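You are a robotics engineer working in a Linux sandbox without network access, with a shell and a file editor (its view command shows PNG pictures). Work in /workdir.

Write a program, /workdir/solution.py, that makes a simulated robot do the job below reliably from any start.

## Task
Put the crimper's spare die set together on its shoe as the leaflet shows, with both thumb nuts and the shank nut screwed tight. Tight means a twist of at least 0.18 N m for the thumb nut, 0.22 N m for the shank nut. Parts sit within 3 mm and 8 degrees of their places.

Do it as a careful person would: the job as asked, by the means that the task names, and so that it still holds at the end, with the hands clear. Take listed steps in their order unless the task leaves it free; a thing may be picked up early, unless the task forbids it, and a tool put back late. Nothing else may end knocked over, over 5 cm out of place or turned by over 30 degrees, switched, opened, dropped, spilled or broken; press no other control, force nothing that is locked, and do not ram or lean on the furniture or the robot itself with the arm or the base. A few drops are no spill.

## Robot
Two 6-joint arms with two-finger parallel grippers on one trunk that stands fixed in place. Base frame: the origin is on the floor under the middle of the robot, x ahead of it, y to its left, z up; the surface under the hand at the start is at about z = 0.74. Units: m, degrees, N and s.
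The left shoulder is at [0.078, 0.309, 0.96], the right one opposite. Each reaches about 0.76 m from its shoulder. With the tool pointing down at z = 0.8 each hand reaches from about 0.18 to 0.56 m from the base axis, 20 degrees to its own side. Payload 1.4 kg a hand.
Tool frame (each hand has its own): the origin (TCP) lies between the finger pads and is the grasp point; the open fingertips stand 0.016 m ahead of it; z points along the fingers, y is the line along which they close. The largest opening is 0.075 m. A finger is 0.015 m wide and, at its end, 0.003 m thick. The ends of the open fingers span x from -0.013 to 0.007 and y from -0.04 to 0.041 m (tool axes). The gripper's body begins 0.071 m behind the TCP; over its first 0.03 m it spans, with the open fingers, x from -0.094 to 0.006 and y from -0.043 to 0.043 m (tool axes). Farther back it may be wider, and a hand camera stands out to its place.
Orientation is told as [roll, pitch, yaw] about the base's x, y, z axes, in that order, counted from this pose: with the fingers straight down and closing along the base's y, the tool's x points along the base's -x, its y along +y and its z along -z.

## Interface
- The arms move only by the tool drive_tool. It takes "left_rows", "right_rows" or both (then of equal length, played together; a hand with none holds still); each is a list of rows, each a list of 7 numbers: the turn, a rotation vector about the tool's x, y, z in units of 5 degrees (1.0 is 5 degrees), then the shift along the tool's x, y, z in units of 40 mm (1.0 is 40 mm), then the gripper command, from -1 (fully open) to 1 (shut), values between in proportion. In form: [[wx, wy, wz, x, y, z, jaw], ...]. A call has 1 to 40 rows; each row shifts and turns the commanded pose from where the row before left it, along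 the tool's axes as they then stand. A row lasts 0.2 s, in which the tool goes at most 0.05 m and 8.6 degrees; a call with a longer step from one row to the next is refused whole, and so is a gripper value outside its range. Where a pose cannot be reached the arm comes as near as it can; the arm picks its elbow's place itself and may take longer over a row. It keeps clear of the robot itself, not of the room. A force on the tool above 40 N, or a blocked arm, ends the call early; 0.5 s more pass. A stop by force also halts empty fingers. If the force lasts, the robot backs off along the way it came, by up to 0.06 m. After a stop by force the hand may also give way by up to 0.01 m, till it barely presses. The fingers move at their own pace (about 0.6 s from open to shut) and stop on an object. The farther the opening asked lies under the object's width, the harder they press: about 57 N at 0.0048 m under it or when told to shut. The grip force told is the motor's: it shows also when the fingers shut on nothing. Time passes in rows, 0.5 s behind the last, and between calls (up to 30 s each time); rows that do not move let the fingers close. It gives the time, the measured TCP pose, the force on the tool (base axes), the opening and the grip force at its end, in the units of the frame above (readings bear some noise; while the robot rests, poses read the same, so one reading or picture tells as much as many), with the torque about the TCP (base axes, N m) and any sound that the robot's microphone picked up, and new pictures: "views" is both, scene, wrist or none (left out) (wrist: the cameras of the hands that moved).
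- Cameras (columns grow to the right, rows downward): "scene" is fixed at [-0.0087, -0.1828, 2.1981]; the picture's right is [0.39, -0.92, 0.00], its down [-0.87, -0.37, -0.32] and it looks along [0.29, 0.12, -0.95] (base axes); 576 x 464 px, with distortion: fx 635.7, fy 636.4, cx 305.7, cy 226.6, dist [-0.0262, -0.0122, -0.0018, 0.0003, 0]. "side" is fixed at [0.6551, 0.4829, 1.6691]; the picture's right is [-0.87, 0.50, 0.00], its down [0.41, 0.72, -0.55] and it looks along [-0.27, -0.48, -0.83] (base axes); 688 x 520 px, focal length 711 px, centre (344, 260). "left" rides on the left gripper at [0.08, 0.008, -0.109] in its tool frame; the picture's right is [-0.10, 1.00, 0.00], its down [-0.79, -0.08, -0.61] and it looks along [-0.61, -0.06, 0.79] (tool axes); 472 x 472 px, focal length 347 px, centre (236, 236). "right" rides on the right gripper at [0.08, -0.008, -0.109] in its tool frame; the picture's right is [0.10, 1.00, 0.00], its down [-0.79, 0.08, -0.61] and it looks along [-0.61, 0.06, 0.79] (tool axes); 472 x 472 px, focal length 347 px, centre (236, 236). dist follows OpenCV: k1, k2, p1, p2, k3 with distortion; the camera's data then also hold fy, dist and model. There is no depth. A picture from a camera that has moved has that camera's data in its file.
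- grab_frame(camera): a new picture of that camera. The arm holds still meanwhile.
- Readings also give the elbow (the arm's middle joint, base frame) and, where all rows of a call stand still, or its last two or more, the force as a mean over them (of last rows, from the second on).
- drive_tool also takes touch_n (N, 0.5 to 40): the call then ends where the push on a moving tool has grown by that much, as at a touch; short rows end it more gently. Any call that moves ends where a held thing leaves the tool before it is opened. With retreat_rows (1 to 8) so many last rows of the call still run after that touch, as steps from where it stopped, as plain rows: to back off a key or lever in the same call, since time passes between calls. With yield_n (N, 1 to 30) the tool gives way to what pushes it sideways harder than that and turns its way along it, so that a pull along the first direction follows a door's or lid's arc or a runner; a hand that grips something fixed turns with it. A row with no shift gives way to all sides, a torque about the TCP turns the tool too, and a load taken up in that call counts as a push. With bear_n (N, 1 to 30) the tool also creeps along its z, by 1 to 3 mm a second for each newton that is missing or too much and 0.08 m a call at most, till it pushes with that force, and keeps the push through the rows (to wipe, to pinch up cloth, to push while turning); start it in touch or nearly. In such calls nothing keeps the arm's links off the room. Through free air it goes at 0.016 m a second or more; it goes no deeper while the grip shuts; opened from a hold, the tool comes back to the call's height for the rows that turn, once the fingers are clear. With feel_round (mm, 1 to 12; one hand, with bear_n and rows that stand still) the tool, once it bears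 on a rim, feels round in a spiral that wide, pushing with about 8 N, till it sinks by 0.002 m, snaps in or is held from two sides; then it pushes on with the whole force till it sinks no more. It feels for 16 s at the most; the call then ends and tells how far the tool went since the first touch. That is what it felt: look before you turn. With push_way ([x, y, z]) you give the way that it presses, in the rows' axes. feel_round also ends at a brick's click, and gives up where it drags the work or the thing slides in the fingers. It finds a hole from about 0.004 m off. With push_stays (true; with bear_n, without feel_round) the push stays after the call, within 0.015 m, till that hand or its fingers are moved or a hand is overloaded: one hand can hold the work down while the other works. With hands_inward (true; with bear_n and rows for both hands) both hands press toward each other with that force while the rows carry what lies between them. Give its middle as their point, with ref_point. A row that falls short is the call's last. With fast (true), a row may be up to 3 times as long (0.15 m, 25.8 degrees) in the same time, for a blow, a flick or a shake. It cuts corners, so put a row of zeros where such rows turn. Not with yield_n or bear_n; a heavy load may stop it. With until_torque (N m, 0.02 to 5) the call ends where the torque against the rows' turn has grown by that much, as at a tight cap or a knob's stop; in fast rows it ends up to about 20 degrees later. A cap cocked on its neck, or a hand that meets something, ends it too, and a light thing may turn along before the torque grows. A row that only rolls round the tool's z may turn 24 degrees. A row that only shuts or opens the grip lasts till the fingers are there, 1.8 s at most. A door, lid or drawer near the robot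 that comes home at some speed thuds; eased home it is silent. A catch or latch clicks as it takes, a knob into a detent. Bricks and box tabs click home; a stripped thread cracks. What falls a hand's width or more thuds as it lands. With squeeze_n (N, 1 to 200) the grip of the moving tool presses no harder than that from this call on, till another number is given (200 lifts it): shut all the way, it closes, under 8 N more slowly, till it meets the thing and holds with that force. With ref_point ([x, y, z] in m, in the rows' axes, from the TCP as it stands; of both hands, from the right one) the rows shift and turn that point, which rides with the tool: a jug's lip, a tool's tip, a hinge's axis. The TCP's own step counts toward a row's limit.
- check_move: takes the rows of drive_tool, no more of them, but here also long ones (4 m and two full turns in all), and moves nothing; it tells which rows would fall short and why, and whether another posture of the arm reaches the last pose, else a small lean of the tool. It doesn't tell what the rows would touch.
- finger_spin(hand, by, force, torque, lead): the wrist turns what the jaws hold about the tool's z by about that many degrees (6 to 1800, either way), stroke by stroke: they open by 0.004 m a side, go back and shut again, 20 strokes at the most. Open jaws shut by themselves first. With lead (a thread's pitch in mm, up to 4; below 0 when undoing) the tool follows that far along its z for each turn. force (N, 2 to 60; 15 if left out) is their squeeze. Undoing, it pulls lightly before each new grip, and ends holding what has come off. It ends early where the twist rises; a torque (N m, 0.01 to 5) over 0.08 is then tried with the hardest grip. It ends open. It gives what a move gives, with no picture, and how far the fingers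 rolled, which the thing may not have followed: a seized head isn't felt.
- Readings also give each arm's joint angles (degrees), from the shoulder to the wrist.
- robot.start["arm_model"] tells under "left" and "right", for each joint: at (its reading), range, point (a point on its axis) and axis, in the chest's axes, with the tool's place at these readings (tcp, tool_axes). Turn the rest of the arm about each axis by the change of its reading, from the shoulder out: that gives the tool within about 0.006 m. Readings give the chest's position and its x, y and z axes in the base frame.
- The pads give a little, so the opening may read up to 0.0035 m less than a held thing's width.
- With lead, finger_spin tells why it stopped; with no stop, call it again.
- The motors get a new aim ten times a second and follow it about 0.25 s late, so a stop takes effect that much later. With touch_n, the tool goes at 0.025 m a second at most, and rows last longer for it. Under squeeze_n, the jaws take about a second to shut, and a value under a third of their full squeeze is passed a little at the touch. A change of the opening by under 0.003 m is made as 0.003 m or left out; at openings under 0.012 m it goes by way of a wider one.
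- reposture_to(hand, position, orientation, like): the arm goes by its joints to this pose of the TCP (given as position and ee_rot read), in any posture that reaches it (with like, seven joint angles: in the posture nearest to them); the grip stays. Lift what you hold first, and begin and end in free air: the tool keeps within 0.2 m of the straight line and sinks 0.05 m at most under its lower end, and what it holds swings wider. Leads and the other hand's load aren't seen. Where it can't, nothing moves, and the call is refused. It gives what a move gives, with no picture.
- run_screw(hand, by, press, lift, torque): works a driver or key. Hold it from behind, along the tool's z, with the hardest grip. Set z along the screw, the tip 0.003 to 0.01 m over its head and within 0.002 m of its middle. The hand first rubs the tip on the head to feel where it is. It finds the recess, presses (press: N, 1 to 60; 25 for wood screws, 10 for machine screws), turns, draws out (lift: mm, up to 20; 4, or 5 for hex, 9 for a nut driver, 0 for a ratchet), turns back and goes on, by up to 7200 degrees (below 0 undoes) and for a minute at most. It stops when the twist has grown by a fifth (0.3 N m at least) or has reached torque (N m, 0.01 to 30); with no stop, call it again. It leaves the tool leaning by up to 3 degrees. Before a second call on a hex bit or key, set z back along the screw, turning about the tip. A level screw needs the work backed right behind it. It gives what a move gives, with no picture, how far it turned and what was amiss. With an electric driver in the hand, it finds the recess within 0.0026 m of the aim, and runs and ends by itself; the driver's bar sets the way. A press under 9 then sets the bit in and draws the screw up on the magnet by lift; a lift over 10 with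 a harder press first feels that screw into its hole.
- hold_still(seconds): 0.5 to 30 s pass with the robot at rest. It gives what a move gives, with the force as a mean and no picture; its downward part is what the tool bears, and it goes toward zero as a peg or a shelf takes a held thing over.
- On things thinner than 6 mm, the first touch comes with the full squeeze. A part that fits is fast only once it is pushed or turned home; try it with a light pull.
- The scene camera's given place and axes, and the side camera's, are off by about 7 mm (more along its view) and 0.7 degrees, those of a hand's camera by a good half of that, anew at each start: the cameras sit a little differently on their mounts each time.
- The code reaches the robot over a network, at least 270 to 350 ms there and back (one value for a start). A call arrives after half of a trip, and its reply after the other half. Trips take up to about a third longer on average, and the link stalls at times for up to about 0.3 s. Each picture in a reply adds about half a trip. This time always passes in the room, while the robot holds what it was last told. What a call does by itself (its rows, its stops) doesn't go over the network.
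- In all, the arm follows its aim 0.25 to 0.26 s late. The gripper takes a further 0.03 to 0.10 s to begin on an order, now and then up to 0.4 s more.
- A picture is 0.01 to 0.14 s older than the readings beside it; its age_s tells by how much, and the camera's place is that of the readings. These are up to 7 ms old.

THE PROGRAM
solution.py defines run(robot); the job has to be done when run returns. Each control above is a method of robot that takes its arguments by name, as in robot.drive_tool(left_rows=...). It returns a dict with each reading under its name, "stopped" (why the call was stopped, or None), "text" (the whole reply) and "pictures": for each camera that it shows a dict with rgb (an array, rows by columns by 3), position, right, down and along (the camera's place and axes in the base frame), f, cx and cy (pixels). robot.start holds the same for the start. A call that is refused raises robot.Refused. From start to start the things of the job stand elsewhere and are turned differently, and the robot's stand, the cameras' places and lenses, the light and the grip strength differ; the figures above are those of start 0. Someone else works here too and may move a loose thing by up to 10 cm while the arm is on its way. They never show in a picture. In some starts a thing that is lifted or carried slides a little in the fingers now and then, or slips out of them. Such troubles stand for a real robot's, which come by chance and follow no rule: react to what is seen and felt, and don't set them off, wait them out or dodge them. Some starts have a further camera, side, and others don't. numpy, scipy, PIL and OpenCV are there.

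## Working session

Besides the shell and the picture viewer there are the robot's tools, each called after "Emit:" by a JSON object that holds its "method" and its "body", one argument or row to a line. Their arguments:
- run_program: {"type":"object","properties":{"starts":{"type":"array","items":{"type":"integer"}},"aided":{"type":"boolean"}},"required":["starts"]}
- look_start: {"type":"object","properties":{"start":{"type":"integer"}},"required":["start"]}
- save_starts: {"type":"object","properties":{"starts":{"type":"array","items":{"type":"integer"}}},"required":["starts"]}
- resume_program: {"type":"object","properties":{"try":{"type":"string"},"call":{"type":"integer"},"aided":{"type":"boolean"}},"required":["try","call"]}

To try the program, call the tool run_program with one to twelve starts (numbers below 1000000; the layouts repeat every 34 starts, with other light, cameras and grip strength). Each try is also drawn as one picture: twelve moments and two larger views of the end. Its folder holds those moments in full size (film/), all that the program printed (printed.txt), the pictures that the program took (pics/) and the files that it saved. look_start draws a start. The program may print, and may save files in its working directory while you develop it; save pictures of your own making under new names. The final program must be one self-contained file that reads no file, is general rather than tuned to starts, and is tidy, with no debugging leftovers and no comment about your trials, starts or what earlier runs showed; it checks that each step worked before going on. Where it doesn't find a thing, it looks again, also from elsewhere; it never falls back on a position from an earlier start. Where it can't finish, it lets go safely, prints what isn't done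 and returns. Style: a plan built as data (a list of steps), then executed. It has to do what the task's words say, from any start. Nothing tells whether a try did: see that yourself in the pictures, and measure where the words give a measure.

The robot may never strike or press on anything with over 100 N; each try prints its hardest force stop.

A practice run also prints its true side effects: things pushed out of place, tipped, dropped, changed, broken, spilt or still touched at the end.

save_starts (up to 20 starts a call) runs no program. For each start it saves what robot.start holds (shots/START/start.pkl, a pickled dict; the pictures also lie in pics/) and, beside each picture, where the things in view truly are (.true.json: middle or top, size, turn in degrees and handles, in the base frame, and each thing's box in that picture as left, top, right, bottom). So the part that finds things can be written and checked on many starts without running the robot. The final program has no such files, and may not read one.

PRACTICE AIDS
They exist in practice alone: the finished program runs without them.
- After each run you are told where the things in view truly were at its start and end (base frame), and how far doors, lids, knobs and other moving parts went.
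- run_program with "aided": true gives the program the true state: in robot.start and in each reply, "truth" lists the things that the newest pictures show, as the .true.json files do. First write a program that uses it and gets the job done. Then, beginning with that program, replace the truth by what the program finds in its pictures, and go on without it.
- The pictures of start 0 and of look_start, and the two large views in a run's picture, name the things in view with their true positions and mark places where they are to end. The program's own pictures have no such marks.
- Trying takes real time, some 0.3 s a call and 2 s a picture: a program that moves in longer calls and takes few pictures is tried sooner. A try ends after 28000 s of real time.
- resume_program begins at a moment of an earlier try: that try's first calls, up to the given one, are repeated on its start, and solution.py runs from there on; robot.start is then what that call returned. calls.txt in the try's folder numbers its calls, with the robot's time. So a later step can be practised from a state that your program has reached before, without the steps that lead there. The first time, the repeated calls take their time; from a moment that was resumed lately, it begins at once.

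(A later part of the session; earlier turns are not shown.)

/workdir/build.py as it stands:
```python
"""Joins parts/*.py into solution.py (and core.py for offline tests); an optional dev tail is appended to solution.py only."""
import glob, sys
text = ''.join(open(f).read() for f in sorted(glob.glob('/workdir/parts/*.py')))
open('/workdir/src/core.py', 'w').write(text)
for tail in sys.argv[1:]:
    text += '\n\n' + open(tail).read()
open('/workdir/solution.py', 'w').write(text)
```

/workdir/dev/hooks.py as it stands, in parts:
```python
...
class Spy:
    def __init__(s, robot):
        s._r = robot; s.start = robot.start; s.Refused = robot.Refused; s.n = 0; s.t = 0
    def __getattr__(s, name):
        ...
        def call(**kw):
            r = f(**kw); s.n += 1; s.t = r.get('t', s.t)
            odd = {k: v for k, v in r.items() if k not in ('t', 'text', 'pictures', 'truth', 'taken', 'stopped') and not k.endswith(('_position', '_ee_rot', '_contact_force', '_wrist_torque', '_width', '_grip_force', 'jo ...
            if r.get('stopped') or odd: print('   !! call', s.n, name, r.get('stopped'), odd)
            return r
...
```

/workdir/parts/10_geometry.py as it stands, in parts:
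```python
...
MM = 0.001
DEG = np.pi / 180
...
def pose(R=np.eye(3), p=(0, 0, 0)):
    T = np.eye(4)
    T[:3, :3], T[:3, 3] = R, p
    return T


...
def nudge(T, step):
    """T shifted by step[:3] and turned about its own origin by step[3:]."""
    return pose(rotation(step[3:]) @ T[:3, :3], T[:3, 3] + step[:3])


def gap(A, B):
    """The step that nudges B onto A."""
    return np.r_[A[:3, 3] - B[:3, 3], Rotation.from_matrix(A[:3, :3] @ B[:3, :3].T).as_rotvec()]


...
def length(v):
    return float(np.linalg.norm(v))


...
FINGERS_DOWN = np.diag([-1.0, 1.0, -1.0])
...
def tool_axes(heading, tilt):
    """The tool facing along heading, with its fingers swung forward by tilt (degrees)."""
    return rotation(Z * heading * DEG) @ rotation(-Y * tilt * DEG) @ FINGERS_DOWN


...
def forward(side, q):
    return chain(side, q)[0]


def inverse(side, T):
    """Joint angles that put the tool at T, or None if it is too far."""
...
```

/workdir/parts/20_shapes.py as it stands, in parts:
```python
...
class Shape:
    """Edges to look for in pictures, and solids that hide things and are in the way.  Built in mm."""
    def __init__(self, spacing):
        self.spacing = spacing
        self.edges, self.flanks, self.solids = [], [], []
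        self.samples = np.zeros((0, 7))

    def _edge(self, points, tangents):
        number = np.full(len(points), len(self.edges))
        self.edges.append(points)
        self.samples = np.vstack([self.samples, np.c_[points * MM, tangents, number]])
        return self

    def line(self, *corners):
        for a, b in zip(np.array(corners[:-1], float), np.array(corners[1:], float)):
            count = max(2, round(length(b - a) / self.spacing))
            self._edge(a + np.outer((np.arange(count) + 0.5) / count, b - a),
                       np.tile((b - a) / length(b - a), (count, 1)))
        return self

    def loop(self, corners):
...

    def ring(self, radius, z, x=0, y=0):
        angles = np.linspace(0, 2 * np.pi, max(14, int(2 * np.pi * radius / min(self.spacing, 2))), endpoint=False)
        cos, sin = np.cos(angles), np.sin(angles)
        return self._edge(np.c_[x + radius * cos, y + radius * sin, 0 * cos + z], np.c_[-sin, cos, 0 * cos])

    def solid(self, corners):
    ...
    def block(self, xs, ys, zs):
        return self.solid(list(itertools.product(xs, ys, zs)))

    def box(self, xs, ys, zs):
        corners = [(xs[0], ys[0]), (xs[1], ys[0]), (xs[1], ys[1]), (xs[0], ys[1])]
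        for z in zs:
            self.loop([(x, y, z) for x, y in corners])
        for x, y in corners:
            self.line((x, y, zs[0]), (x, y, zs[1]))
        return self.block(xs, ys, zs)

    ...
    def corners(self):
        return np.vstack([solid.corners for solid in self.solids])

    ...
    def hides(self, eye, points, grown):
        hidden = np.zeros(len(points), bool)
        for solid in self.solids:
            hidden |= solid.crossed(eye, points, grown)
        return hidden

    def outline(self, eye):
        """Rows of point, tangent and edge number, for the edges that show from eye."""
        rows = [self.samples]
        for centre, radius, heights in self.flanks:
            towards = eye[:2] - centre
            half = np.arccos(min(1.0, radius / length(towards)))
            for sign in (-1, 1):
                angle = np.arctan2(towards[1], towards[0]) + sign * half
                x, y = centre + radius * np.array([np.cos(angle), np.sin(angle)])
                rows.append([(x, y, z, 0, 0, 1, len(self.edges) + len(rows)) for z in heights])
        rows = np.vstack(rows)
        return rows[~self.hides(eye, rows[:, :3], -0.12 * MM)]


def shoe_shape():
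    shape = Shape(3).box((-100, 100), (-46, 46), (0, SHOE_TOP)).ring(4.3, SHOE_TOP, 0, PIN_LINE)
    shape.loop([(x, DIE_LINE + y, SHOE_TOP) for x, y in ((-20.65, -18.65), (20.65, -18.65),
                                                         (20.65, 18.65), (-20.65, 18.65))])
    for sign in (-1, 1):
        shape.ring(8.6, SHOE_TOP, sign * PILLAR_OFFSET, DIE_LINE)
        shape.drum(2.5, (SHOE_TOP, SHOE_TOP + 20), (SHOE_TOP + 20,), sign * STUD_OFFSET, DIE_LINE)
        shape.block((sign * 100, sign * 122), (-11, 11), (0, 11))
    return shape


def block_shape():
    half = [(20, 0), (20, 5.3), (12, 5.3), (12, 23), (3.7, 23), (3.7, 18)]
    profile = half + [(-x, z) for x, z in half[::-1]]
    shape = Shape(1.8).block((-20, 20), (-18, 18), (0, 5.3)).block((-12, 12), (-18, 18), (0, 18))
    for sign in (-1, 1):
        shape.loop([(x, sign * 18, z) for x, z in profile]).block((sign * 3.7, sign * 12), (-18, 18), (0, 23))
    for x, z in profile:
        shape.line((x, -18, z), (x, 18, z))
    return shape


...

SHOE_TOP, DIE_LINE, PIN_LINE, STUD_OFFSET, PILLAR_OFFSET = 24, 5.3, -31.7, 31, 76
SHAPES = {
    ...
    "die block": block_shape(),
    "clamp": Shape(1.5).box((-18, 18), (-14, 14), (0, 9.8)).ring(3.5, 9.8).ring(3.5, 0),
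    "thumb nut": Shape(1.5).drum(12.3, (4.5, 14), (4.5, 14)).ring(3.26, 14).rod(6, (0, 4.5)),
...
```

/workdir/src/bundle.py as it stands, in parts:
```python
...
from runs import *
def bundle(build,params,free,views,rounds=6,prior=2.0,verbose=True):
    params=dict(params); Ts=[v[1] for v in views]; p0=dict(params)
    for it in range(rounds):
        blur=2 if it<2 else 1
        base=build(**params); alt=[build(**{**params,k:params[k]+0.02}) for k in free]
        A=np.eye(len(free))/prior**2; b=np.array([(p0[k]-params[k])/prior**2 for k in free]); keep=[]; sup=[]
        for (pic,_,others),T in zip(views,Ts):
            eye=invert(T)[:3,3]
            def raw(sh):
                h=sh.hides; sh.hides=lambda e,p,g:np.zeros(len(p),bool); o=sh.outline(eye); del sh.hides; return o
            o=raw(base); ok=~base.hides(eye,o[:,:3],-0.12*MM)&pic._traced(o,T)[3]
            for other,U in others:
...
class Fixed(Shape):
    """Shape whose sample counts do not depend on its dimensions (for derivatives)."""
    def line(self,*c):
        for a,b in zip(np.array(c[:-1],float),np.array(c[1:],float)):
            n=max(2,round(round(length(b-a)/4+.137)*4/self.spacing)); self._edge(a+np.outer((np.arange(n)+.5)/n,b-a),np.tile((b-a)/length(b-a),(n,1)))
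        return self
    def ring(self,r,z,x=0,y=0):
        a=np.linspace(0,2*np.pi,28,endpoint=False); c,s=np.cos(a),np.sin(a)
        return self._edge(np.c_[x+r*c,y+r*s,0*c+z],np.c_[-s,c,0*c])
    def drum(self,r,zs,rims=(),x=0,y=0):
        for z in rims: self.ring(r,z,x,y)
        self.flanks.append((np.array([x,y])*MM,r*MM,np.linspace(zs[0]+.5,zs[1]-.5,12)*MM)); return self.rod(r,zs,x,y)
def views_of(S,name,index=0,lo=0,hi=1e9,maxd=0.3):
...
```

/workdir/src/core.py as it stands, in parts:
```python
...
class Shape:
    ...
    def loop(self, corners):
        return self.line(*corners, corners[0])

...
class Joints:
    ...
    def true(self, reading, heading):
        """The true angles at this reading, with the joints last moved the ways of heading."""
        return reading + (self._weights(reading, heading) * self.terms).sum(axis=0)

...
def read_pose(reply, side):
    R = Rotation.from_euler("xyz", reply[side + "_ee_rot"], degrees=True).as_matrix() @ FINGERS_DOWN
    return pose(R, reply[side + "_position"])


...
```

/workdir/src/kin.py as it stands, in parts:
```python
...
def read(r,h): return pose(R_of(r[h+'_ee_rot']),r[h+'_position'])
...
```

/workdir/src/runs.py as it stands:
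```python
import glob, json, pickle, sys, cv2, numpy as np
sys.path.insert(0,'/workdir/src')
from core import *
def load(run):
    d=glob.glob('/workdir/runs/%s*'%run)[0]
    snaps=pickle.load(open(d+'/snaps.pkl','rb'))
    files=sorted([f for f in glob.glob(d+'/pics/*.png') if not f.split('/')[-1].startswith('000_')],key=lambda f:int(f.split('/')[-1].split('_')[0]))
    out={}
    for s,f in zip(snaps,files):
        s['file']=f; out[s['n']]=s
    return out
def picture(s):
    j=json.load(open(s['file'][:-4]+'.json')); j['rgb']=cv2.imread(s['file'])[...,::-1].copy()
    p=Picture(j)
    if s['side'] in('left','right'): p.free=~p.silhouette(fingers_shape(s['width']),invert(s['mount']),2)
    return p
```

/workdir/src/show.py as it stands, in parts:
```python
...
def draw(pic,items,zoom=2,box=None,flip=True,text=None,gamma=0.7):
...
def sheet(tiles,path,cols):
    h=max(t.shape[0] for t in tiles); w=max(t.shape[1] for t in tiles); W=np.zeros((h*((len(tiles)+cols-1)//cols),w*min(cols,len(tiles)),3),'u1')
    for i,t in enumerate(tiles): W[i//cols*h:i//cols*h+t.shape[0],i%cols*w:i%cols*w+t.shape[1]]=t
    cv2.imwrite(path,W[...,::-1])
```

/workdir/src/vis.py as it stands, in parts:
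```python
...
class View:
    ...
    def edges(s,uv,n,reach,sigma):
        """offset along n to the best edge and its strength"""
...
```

View /workdir/tmp/m.png

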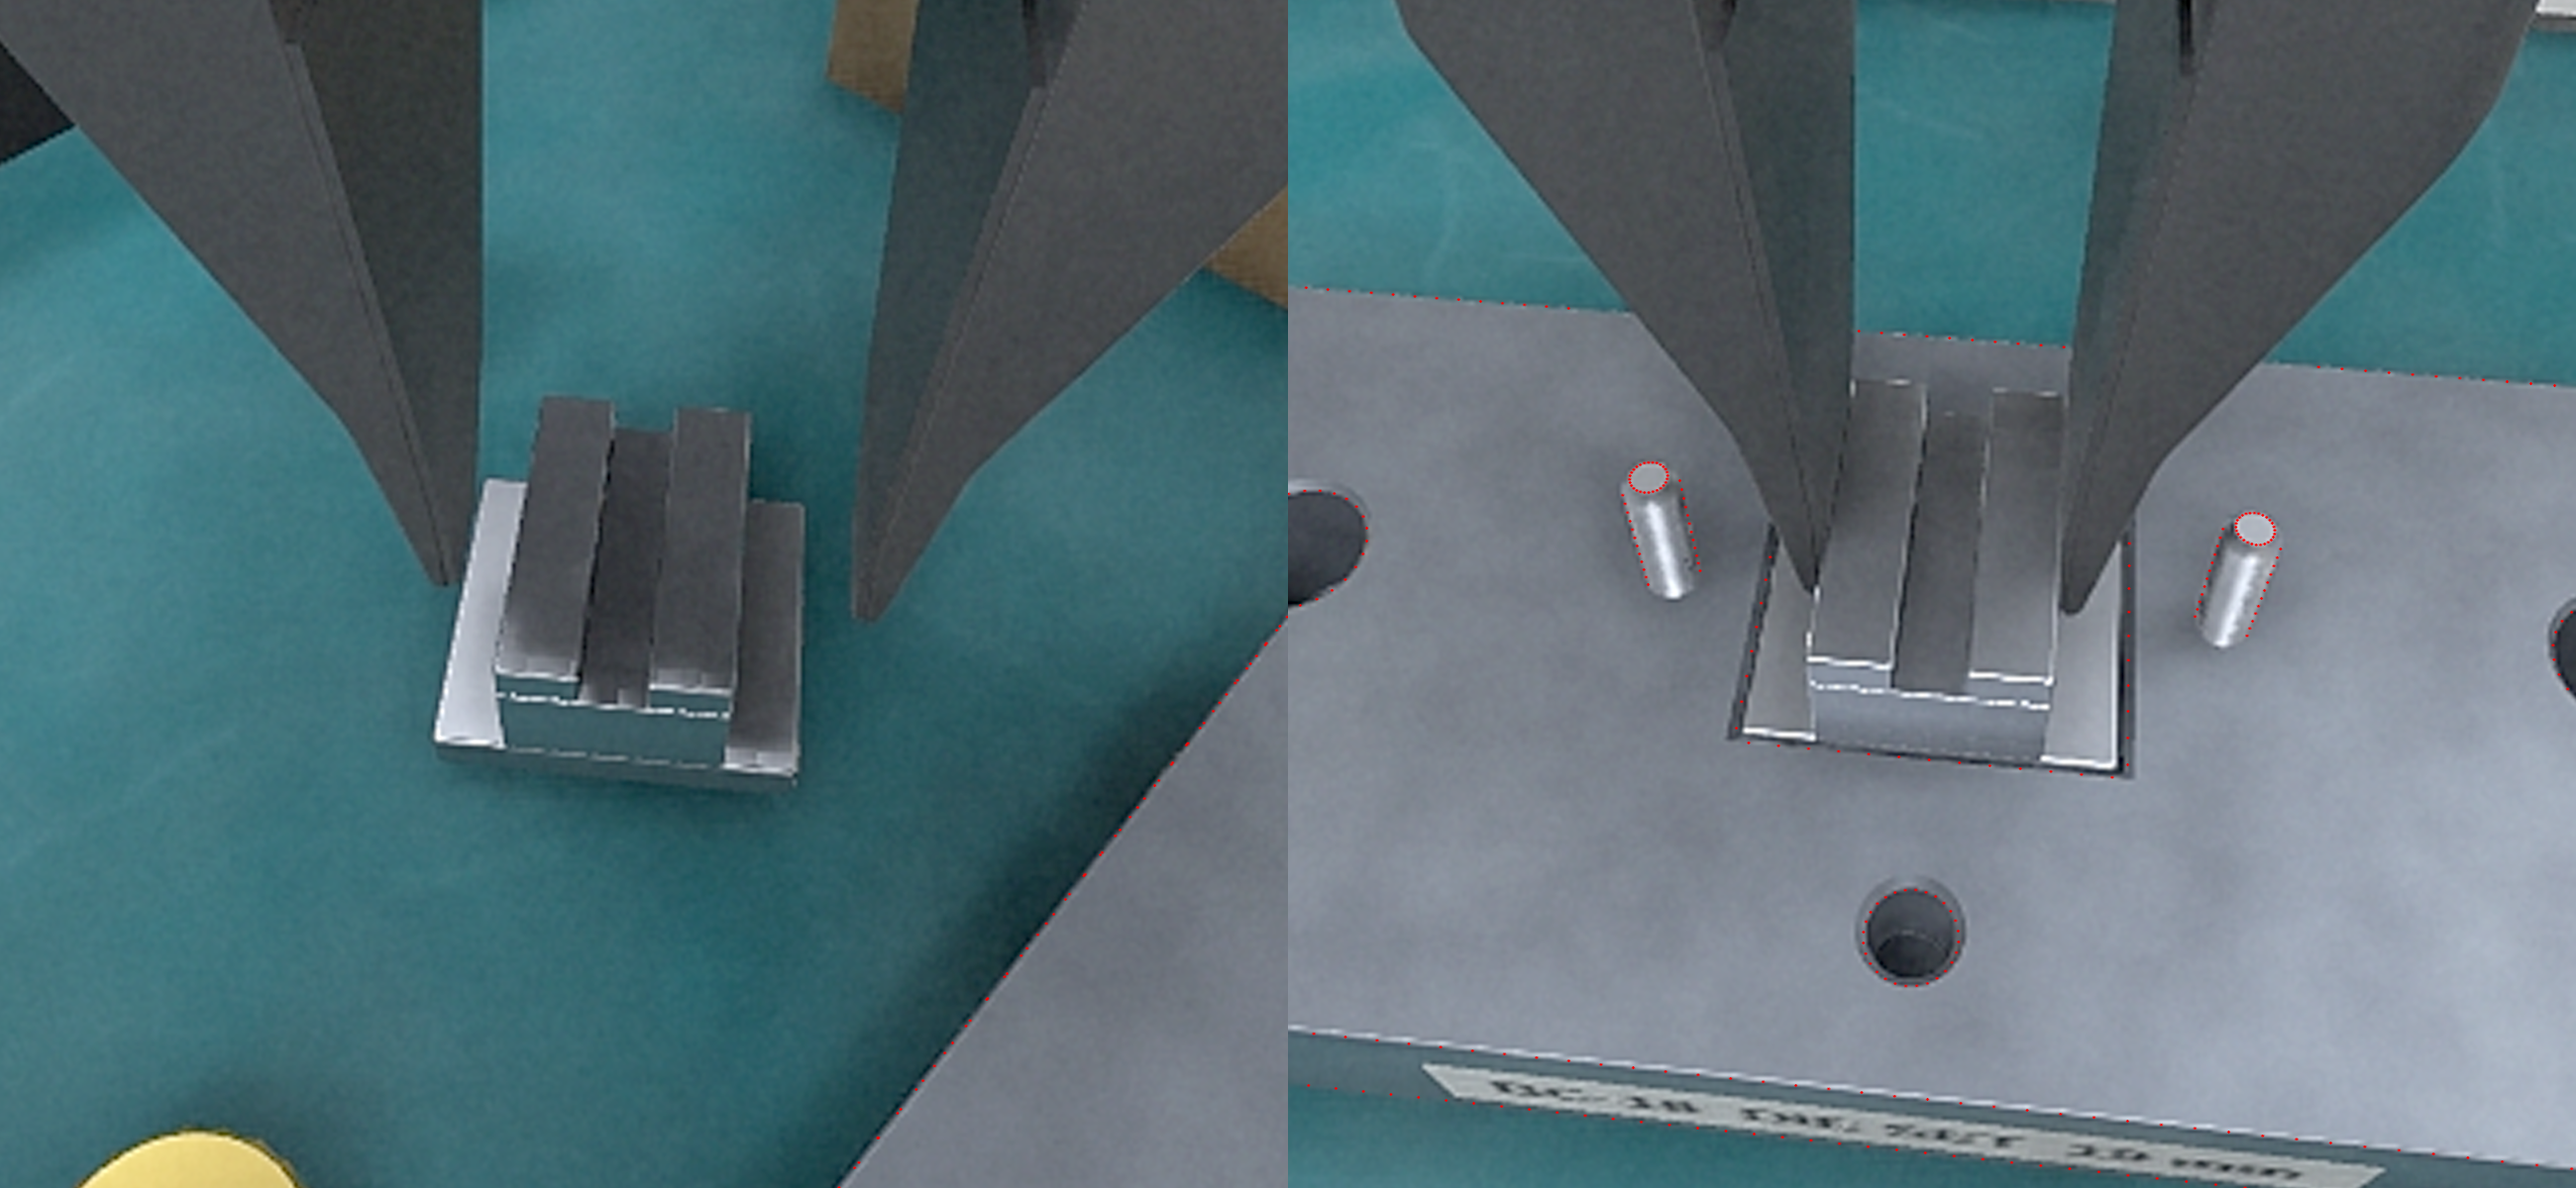

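```bash
cd /workdir; python - <<'E'
import re
p='parts/20_shapes.py'; s=open(p).read()
s=s.replace('''        self.samples = np.zeros((0, 7))

    def _edge(self, points, tangents):
        number = np.full(len(points), len(self.edges))
        self.edges.append(points)
        self.samples = np.vstack([self.samples, np.c_[points * MM, tangents, number]])
        return self

    def line(self, *corners):
        for a, b in zip(np.array(corners[:-1], float), np.array(corners[1:], float)):
            count = max(2, round(length(b - a) / self.spacing))
            self._edge(a + np.outer((np.arange(count) + 0.5) / count, b - a),
                       np.tile((b - a) / length(b - a), (count, 1)))
        return self
''','''        self.samples = np.zeros((0, 10))

    def _edge(self, points, tangents, facing=0.0):
        """An edge that is sunk into the solid shows only from the side that its slope is facing."""
        number = np.full(len(points), len(self.edges))
        self.edges.append(points)
        self.samples = np.vstack([self.samples, np.c_[points * MM, tangents + 0 * points, number, facing + 0 * points]])
        return self

    def line(self, *corners, facing=0.0):
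        for a, b in zip(np.array(corners[:-1], float), np.array(corners[1:], float)):
            count = max(2, round(length(b - a) / self.spacing))
            self._edge(a + np.outer((np.arange(count) + 0.5) / count, b - a), (b - a) / length(b - a), facing)
        return self
''')
s=s.replace('''    def ring(self, radius, z, x=0, y=0):
        angles = np.linspace(0, 2 * np.pi, max(14, int(2 * np.pi * radius / min(self.spacing, 2))), endpoint=False)
        cos, sin = np.cos(angles), np.sin(angles)
        return self._edge(np.c_[x + radius * cos, y + radius * sin, 0 * cos + z], np.c_[-sin, cos, 0 * cos])
''','''    def ring(self, radius, z, x=0, y=0, sunk=0):
        angles = np.linspace(0, 2 * np.pi, max(14, int(2 * np.pi * radius / min(self.spacing, 2))), endpoint=False)
        outward = np.c_[np.cos(angles), np.sin(angles), 0 * angles]
        return self._edge(radius * outward + (x, y, z - sunk), np.cross(Z, outward), sunk * Z - abs(sunk) * outward)

    def hole(self, radius, chamfer, z, x=0, y=0):
        """Both rims of a hole's mouth; the chamfer is negative in a face that looks down."""
        return self.ring(radius + abs(chamfer), z, x, y).ring(radius, z, x, y, chamfer)
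''')
s=s.replace('''rows.append([(x, y, z, 0, 0, 1, len(self.edges) + len(rows)) for z in heights])
        rows = np.vstack(rows)
        return rows[~self.hides(eye, rows[:, :3], -0.12 * MM)]''','''rows.append([(x, y, z, 0, 0, 1, len(self.edges) + len(rows), 0, 0, 0) for z in heights])
        rows = np.vstack(rows)
        faced = ((eye - rows[:, :3]) * rows[:, 7:]).sum(axis=1) >= 0
        return rows[faced & ~self.hides(eye, rows[:, :3] + rows[:, 7:] * MM, -0.12 * MM)]''')
open(p,'w').write(s)
p='src/bundle.py'; s=open(p).read()
s=s.replace('''                h=sh.hides; sh.hides=lambda e,p,g:np.zeros(len(p),bool); o=sh.outline(eye); del sh.hides; return o
            o=raw(base); ok=~base.hides(eye,o[:,:3],-0.12*MM)&''','''                keep=sh.samples.copy(); sh.samples[:,7:]=0; sh.hides=lambda e,p,g:np.zeros(len(p),bool); o=sh.outline(eye); del sh.hides; sh.samples=keep; o[:len(keep)]=keep; return o
            o=raw(base); ok=~base.hides(eye,o[:,:3]+o[:,7:]*MM,-0.12*MM)&(((eye-o[:,:3])*o[:,7:]).sum(1)>=0)&''')
s=s.replace('def line(self,*c):','def line(self,*c,facing=0.):').replace("np.tile((b-a)/length(b-a),(n,1)))","(b-a)/length(b-a),facing)")
s=s.replace('''    def ring(self,r,z,x=0,y=0):
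        a=np.linspace(0,2*np.pi,28,endpoint=False); c,s=np.cos(a),np.sin(a)
        return self._edge(np.c_[x+r*c,y+r*s,0*c+z],np.c_[-s,c,0*c])''','''    def ring(self,r,z,x=0,y=0,sunk=0):
        a=np.linspace(0,2*np.pi,28,endpoint=False); o=np.c_[np.cos(a),np.sin(a),0*a]
        return self._edge(r*o+(x,y,z-sunk),np.cross(Z,o),sunk*Z-abs(sunk)*o)''')
open(p,'w').write(s)
E
python build.py; cat > tmp/b1.py <<'E'
import sys; sys.path.insert(0,'/workdir/src')
from bundle import *
S=load('007'); V=views_of(S,'shoe',maxd=0.3)
def shoe(L,W,top,py,pw,pl,pc,hx,hy,hr,hc,sx,sy,sr,st,str_,ny,nr,nc,mx):
    s=Fixed(3).box((-L,L),(-W,W),(0,top)).hole(nr,nc,top,0,ny)
    C=np.array([(-1,-1,0),(1,-1,0),(1,1,0),(-1,1,0),(-1,-1,0)])
    s.line(*(C*(pw+pc,pl+pc,0)+(0,py,top)))
    for a,b in zip(C,C[1:]): s.line(a*(pw,pl,0)+(0,py,top-pc),b*(pw,pl,0)+(0,py,top-pc),facing=pc*(Z-(a+b)/2))
    for g in(-1,1):
        s.hole(hr,hc,top,g*hx,hy); s.drum(sr,(top,st-1.2),(),g*sx+mx,sy).ring(str_,st,g*sx+mx,sy).block((g*100,g*122),(-11,11),(0,11))
    return s
P=dict(L=100,W=46,top=24,py=6,pw=20.4,pl=18.4,pc=.8,hx=76,hy=6,hr=8.2,hc=1,sx=31,sy=6,sr=3,st=44,str_=2,ny=-31,nr=4.2,nc=1,mx=0)
for free in ([k for k in P if k!='L'],):
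    p,Ts=bundle(shoe,P,free,V,8)
import show
sh=shoe(**p); show.sheet([show.draw(V[i][0],[(sh,Ts[i],(255,0,0),V[i][2])],5,flip=True)[a:a+900,b:b+1100] for i,a,b in ((18,900,300),(40,700,600))],'tmp/m.png',2)
E
python tmp/b1.py
```

```text
support 0.871 48 W=45.93(0.01) top=23.81(0.09) py=6.08(0.02) pw=20.39(0.02) pl=18.38(0.03) pc=1.04(0.02) hx=76.13(0.02) hy=6.06(0.02) hr=8.14(0.01) hc=1.02(0.01) sx=31.09(0.02) sy=6.14(0.03) sr=3.00(0.01) st=42.76(0.11) str_=1.96(0.01) ny=-31.05(0.02) nr=4.30(0.01) nc=1.02(0.01) mx=-0.02(0.01)
```

View /workdir/tmp/m.png

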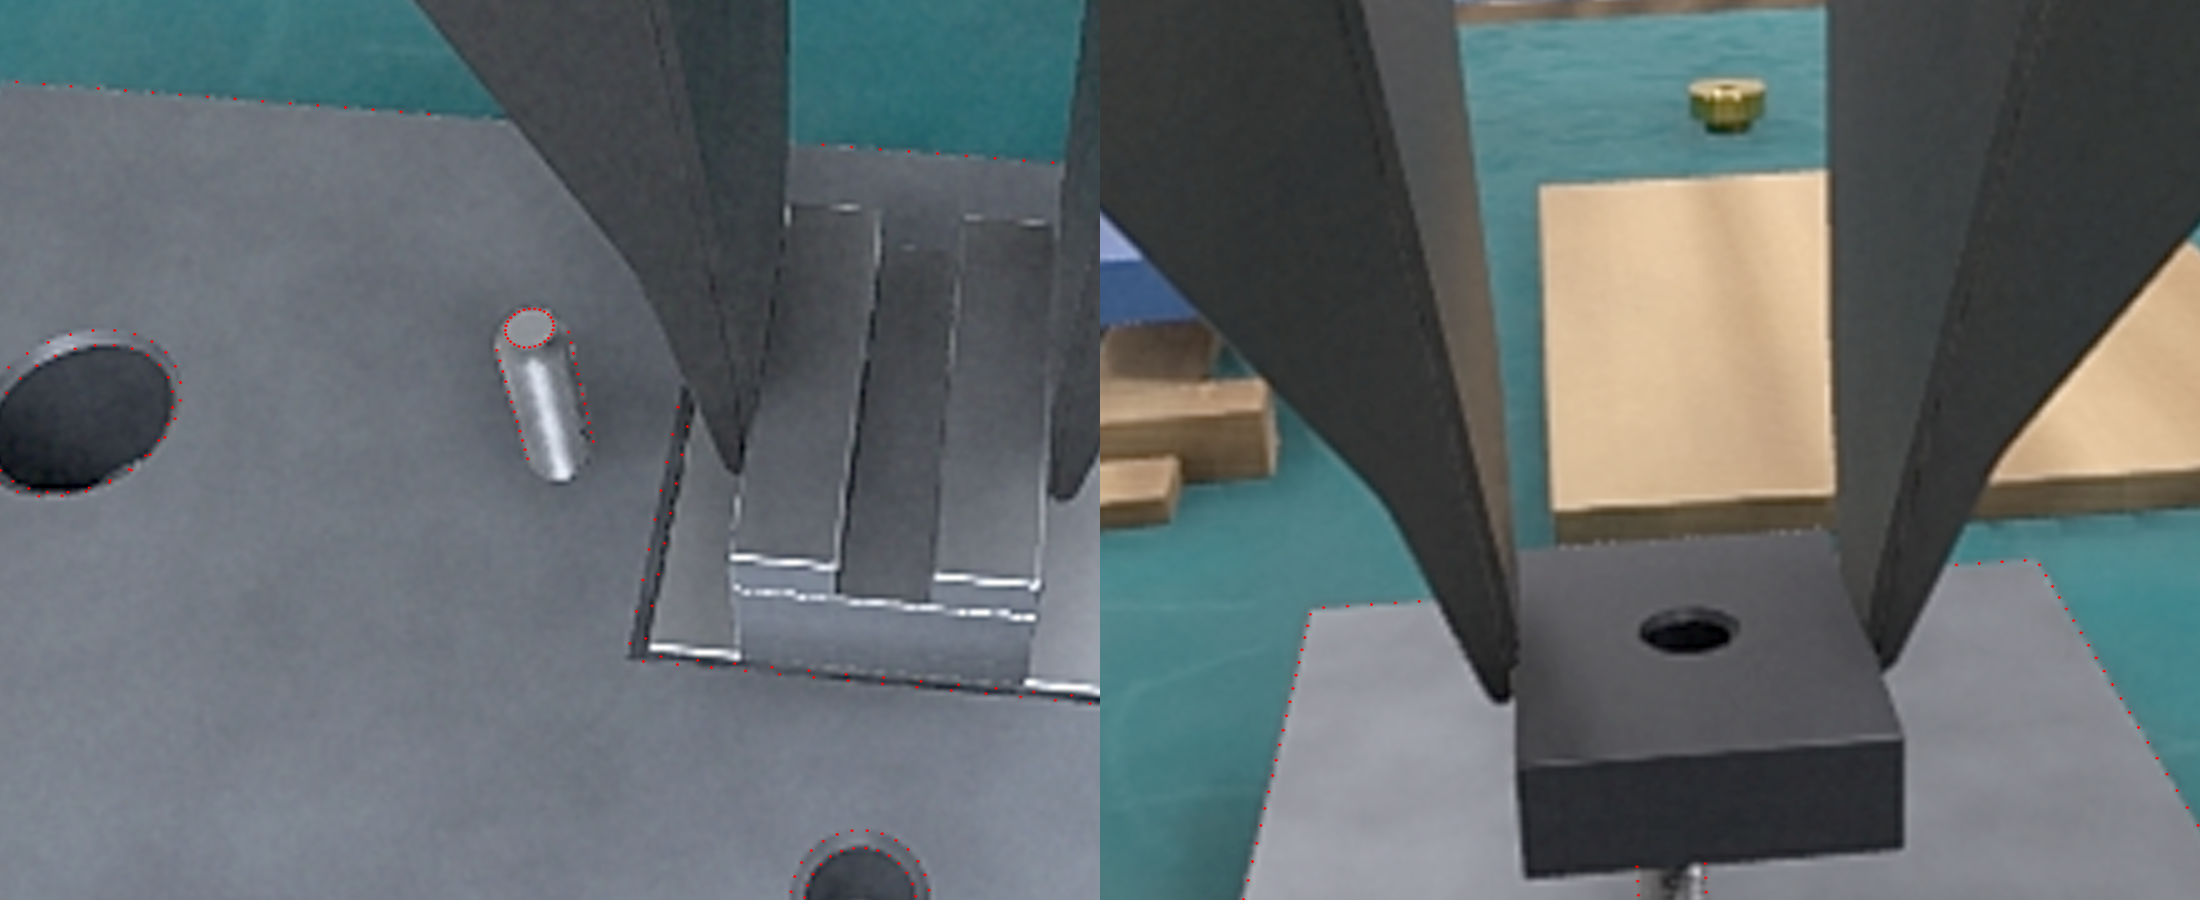

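```bash
cd /workdir; cat > tmp/b2.py <<'E'
import sys; sys.path.insert(0,'/workdir/src')
from bundle import *
S=load('007'); V=views_of(S,'clamp',0,hi=85,maxd=0.2)+views_of(S,'clamp',1,hi=121,maxd=0.2)
def clamp(L,W,H,r,c,x): return Fixed(1.5).box((-L,L),(-W,W),(0,H)).hole(r,c,H,x)
P=dict(L=18,W=14,H=10,r=3.4,c=.6,x=0)
p,Ts=bundle(clamp,P,['L','H','r','c','x'],V,8)
V=views_of(S,'die block',hi=56,maxd=0.2)
def block(W,L,f,b,H,g,gz):
    half=[(W,0),(W,f),(b,f),(b,H),(g,H),(g,gz)]; prof=half+[(-x,z) for x,z in half[::-1]]
    s=Fixed(1.8).block((-W,W),(-L,L),(0,f)).block((-b,b),(-L,L),(0,gz))
    for sg in(-1,1): s.loop([(x,sg*L,z) for x,z in prof]).block((sg*g,sg*b),(-L,L),(0,H))
    for x,z in prof: s.line((x,-L,z),(x,L,z))
    return s
P=dict(W=20,L=18,f=5.3,b=12,H=23,g=3.7,gz=18)
p,Ts=bundle(block,P,['L','f','b','H','g','gz'],V,8)
E
python tmp/b2.py; python - <<'E'
import json,glob
t=json.load(open('/workdir/shots/0/pics/'+sorted(glob.os.listdir('/workdir/shots/0/pics'))[0].replace('.json','').replace('.png','').replace('.true','')+'.true.json')) if 0 else None
import pickle
for x in pickle.load(open('/workdir/shots/0/start.pkl','rb'))['truth']: print({k:v for k,v in x.items() if k in('name','size','foot_top_z','centre','mass')})
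E
```

```text
support 0.795 29 L=18.04(0.03) H=9.70(0.03) r=3.30(0.01) c=0.78(0.02) x=0.23(0.02)Traceback (most recent call last):
  File "/workdir/tmp/b2.py", line 15, in <module>
    p,Ts=bundle(block,P,['L','f','b','H','g','gz'],V,8)
         ~~~~~~^^^^^^^^^^^^^^^^^^^^^^^^^^^^^^^^^^^^^^^^
  File "/workdir/src/bundle.py", line 22, in bundle
    oa=raw(a); assert len(oa)==len(o),'count changed'
                      ^^^^^^^^^^^^^^^
AssertionError: count changed
Traceback (most recent call last):
  File "<stdin>", line 4, in <module>
KeyError: 'truth'
```

```bash
cd /workdir; sed -i 's|n=max(2,round(round(length(b-a)/4+.137)\*4/self.spacing))|n=COUNTS.setdefault((KEY[0],len(self.edges)),max(2,round(length(b-a)/self.spacing)))|; s|^def bundle(|COUNTS={}; KEY=[0]\ndef bundle(|; s|    params=dict(params); Ts=|    KEY[0]+=1; params=dict(params); Ts=|' src/bundle.py; python tmp/b2.py; ls shots/0/pics; python - <<'E'
import json
for x in json.load(open('/workdir/shots/0/pics/000_scene.true.json')) if 1 else []: print(x)
E
```

```text
support 0.794 29 L=18.05(0.03) H=9.70(0.03) r=3.30(0.01) c=0.78(0.02) x=0.23(0.02)
support 0.826 18 L=17.94(0.04) f=5.47(0.10) b=12.08(0.02) H=22.96(0.12) g=3.73(0.01) gz=18.00(0.13)
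000_left.json
000_left.png
000_left.true.json
000_right.json
000_right.png
000_right.true.json
000_scene.json
000_scene.png
000_scene.true.json
000_side.json
000_side.png
000_side.true.json
time_s
things
```

```bash
cd /workdir; python - <<'E'
import json
for x in json.load(open('/workdir/shots/0/pics/000_scene.true.json'))['things']: print({k:v for k,v in x.items() if k not in('box',)})
E
```

```text
{'name': 'die block', 'centre': [0.33, -0.025, 0.751], 'size': [0.04, 0.036, 0.023], 'yaw': -141.0, 'tilt': 0, 'foot_top_z': [0.74, 0.763]}
{'name': 'die clamp', 'centre': [0.293, -0.155, 0.745], 'size': [0.036, 0.028, 0.01], 'yaw': 105.0, 'tilt': 0, 'foot_top_z': [0.74, 0.75]}
{'name': 'guide pillar', 'centre': [0.374, 0.202, 0.794], 'size': [0.016, 0.016, 0.093], 'yaw': -85.0, 'tilt': 0, 'foot_top_z': [0.748, 0.841]}
{'name': 'die spring', 'centre': [0.651, 0.165, 0.762], 'size': [0.027, 0.025, 0.045], 'yaw': 100.0, 'tilt': 0, 'foot_top_z': [0.74, 0.785]}
{'name': 'die clamp', 'centre': [0.252, -0.231, 0.745], 'size': [0.036, 0.028, 0.01], 'yaw': -107.0, 'tilt': 0, 'foot_top_z': [0.74, 0.75]}
{'name': 'guide pillar', 'centre': [0.381, 0.112, 0.794], 'size': [0.016, 0.016, 0.093], 'yaw': -85.0, 'tilt': 0, 'foot_top_z': [0.748, 0.841]}
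{'name': 'die spring', 'centre': [0.455, 0.068, 0.762], 'size': [0.027, 0.025, 0.045], 'yaw': 119.0, 'tilt': 0, 'foot_top_z': [0.74, 0.785]}
{'name': 'strip stop pin', 'centre': [0.434, 0.267, 0.753], 'size': [0.014, 0.014, 0.027], 'yaw': 73.0, 'tilt': 0, 'foot_top_z': [0.74, 0.767]}
{'name': 'punch plate', 'centre': [0.528, -0.388, 0.763], 'size': [0.192, 0.04, 0.02], 'yaw': 100.0, 'tilt': 8, 'foot_top_z': [0.74, 0.787]}
{'name': 'curling punch', 'centre': [0.255, -0.007, 0.763], 'size': [0.016, 0.016, 0.047], 'yaw': -169.0, 'tilt': 0, 'foot_top_z': [0.74, 0.787]}
{'name': 'thumb nut', 'centre': [0.351, -0.1, 0.747], 'size': [0.025, 0.025, 0.014], 'yaw': -93.0, 'tilt': 0, 'foot_top_z': [0.74, 0.754]}
{'name': 'thumb nut', 'centre': [0.386, -0.542, 0.747], 'size': [0.025, 0.025, 0.014], 'yaw': 0.0, 'tilt': 0, 'foot_top_z': [0.74, 0.754]}
{'name': 'shank nut', 'centre': [0.254, -0.439, 0.757], 'size': [0.034, 0.034, 0.043], 'yaw': -132.0, 'tilt': 92, 'foot_top_z': [0.739, 0.775]}
{'name': 'die parts board', 'centre': [0.372, -0.345, 0.744], 'size': [0.21, 0.15, 0.008], 'yaw': -90.0, 'tilt': 0, 'foot_top_z': [0.74, 0.748]}
{'name': 'pin holder', 'centre': [0.338, 0.154, 0.754], 'size': [0.15, 0.13, 0.028], 'yaw': -85.0, 'tilt': 0, 'foot_top_z': [0.74, 0.768]}
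{'name': 'plate rest', 'centre': [0.529, -0.329, 0.747], 'size': [0.14, 0.056, 0.014], 'yaw': -86.0, 'tilt': 0, 'foot_top_z': [0.74, 0.754]}
```

View /workdir/start0/pics/000_scene.png

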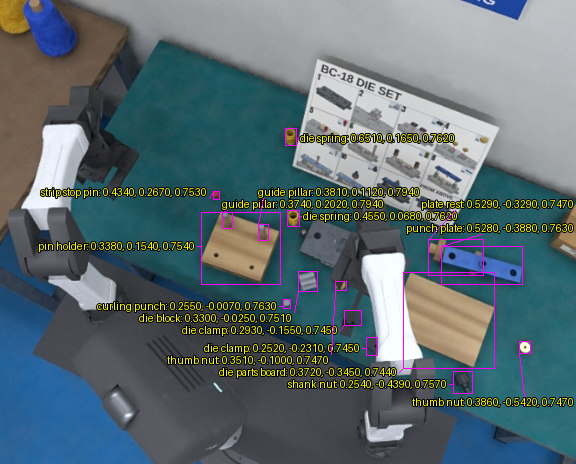

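```bash
cd /workdir; python - <<'E'
p='parts/20_shapes.py'; s=open(p).read()
a=s.index('def shoe_shape'); b=s.index('def block_shape')
s=s[:a]+'''def shoe_shape():
    shape = Shape(3).box((-100, 100), (-46, 46), (0, SHOE_TOP)).hole(4.3, 1, SHOE_TOP, 0, PIN_LINE)
    corners = np.array([(-1, -1, 0), (1, -1, 0), (1, 1, 0), (-1, 1, 0), (-1, -1, 0)])
    shape.line(*(corners * (21.4, 19.4, 0) + (0, DIE_LINE, SHOE_TOP)))
    for ends in np.stack([corners[:-1], corners[1:]], axis=1):
        shape.line(*(ends * (20.4, 18.4, 0) + (0, DIE_LINE, SHOE_TOP - 1)), facing=Z - ends.mean(axis=0))
    for sign in (-1, 1):
        shape.hole(8.15, 1, SHOE_TOP, sign * PILLAR_OFFSET, DIE_LINE).ring(2, STUD_TOP, sign * STUD_OFFSET, DIE_LINE)
        shape.drum(3, (SHOE_TOP, STUD_TOP - 1), (), sign * STUD_OFFSET, DIE_LINE)
        shape.block((sign * 100, sign * 122), (-11, 11), (0, 11))
    return shape


'''+s[b:]
s=s.replace('SHOE_TOP, DIE_LINE, PIN_LINE, STUD_OFFSET, PILLAR_OFFSET = 24, 5.3, -31.7, 31, 76','SHOE_TOP, STUD_TOP, DIE_LINE, PIN_LINE, STUD_OFFSET, PILLAR_OFFSET = 24, 43, 6, -31, 31, 76')
s=s.replace('(20, 5.3), (12, 5.3)','(20, 5.6), (12, 5.6)').replace('(0, 5.3))','(0, 5.6))')
s=s.replace('(0, 9.8)).ring(3.5, 9.8).ring(3.5, 0)','(0, 10)).hole(3.3, 0.8, 10).hole(3.3, -0.8, 0)')
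open(p,'w').write(s)
p='dev/hooks.py'; s=open(p).read()
s=s.replace("'joint angles', '_elbow'))","'joint angles', '_elbow', 'mean force', 'z of'))")
s=s.replace("s.n = 0; s.t = 0","s.n = 0; s.t = 0; s.log = open('log.pkl', 'wb'); pickle.dump(('start', {}, {k: v for k, v in robot.start.items() if k != 'pictures'}), s.log)")
s=s.replace("            odd = {","            pickle.dump((name, kw, {k: v for k, v in r.items() if k != 'pictures'}), s.log); s.log.flush()\n            odd = {")
open(p,'w').write(s)
E
cat >> src/runs.py <<'E'
def log(run):
    f=open(glob.glob('/workdir/runs/%s*'%run)[0]+'/log.pkl','rb'); out=[]
    while True:
        try: out.append(pickle.load(f))
        except EOFError: return out
E
cat > dev/exp2.py <<'E'
def run(robot):
    robot = Spy(robot); rng = np.random.default_rng(1)
    for side, sg in (('left', 1), ('right', -1)):
        for p, head, tilt in (((0.36, 0.2, 0.98), -20, 0), ((0.56, 0.15, 0.98), -20, 30), ((0.4, 0.5, 0.95), 60, 10)):
            T = pose(tool_axes(head * sg, tilt), np.array(p) * (1, sg, 1))
            e = Rotation.from_matrix(T[:3, :3] @ FINGERS_DOWN).as_euler('xyz', degrees=True)
            try:
                r = robot.reposture_to(hand=side, position=T[:3, 3].tolist(), orientation=e.tolist())
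            except robot.Refused as x:
                print('refused', x); continue
            if p[0] == 0.36: print(r['text'])
            aim = T; q0 = inverse(side, T); q = q0.copy()
            print(side, (inverse(side, read_pose(r, side)) - q0) / DEG)
            for k in range(22):
                q = q0 + rng.normal(size=6) * DEG * (1.5 if k < 12 else 0.0) if k < 13 else q + np.array([1, 1, -1, 1, -1, 1]) * 0.25 * DEG * (1 if k < 17 else -1)
                new = forward(side, q); step = gap(new, aim); rows = []
                for _ in range(3):
                    back = aim[:3, :3].T
                    rows.append([*(back @ step[3:] / 3 / (5 * DEG)), *(back @ step[:3] / 3 / 0.04), -1]); aim = nudge(aim, step / 3)
                robot.drive_tool(**{side + '_rows': np.array(rows + [[0] * 6 + [-1]] * 3).tolist()}, views='none')
        r = robot.hold_still(seconds=5)
        robot.reposture_to(hand=side, position=[0.28, 0.43 * sg, 0.98], orientation=[0, 0, 0])
E
python build.py dev/hooks.py dev/exp2.py
```

```text
(no output)
```

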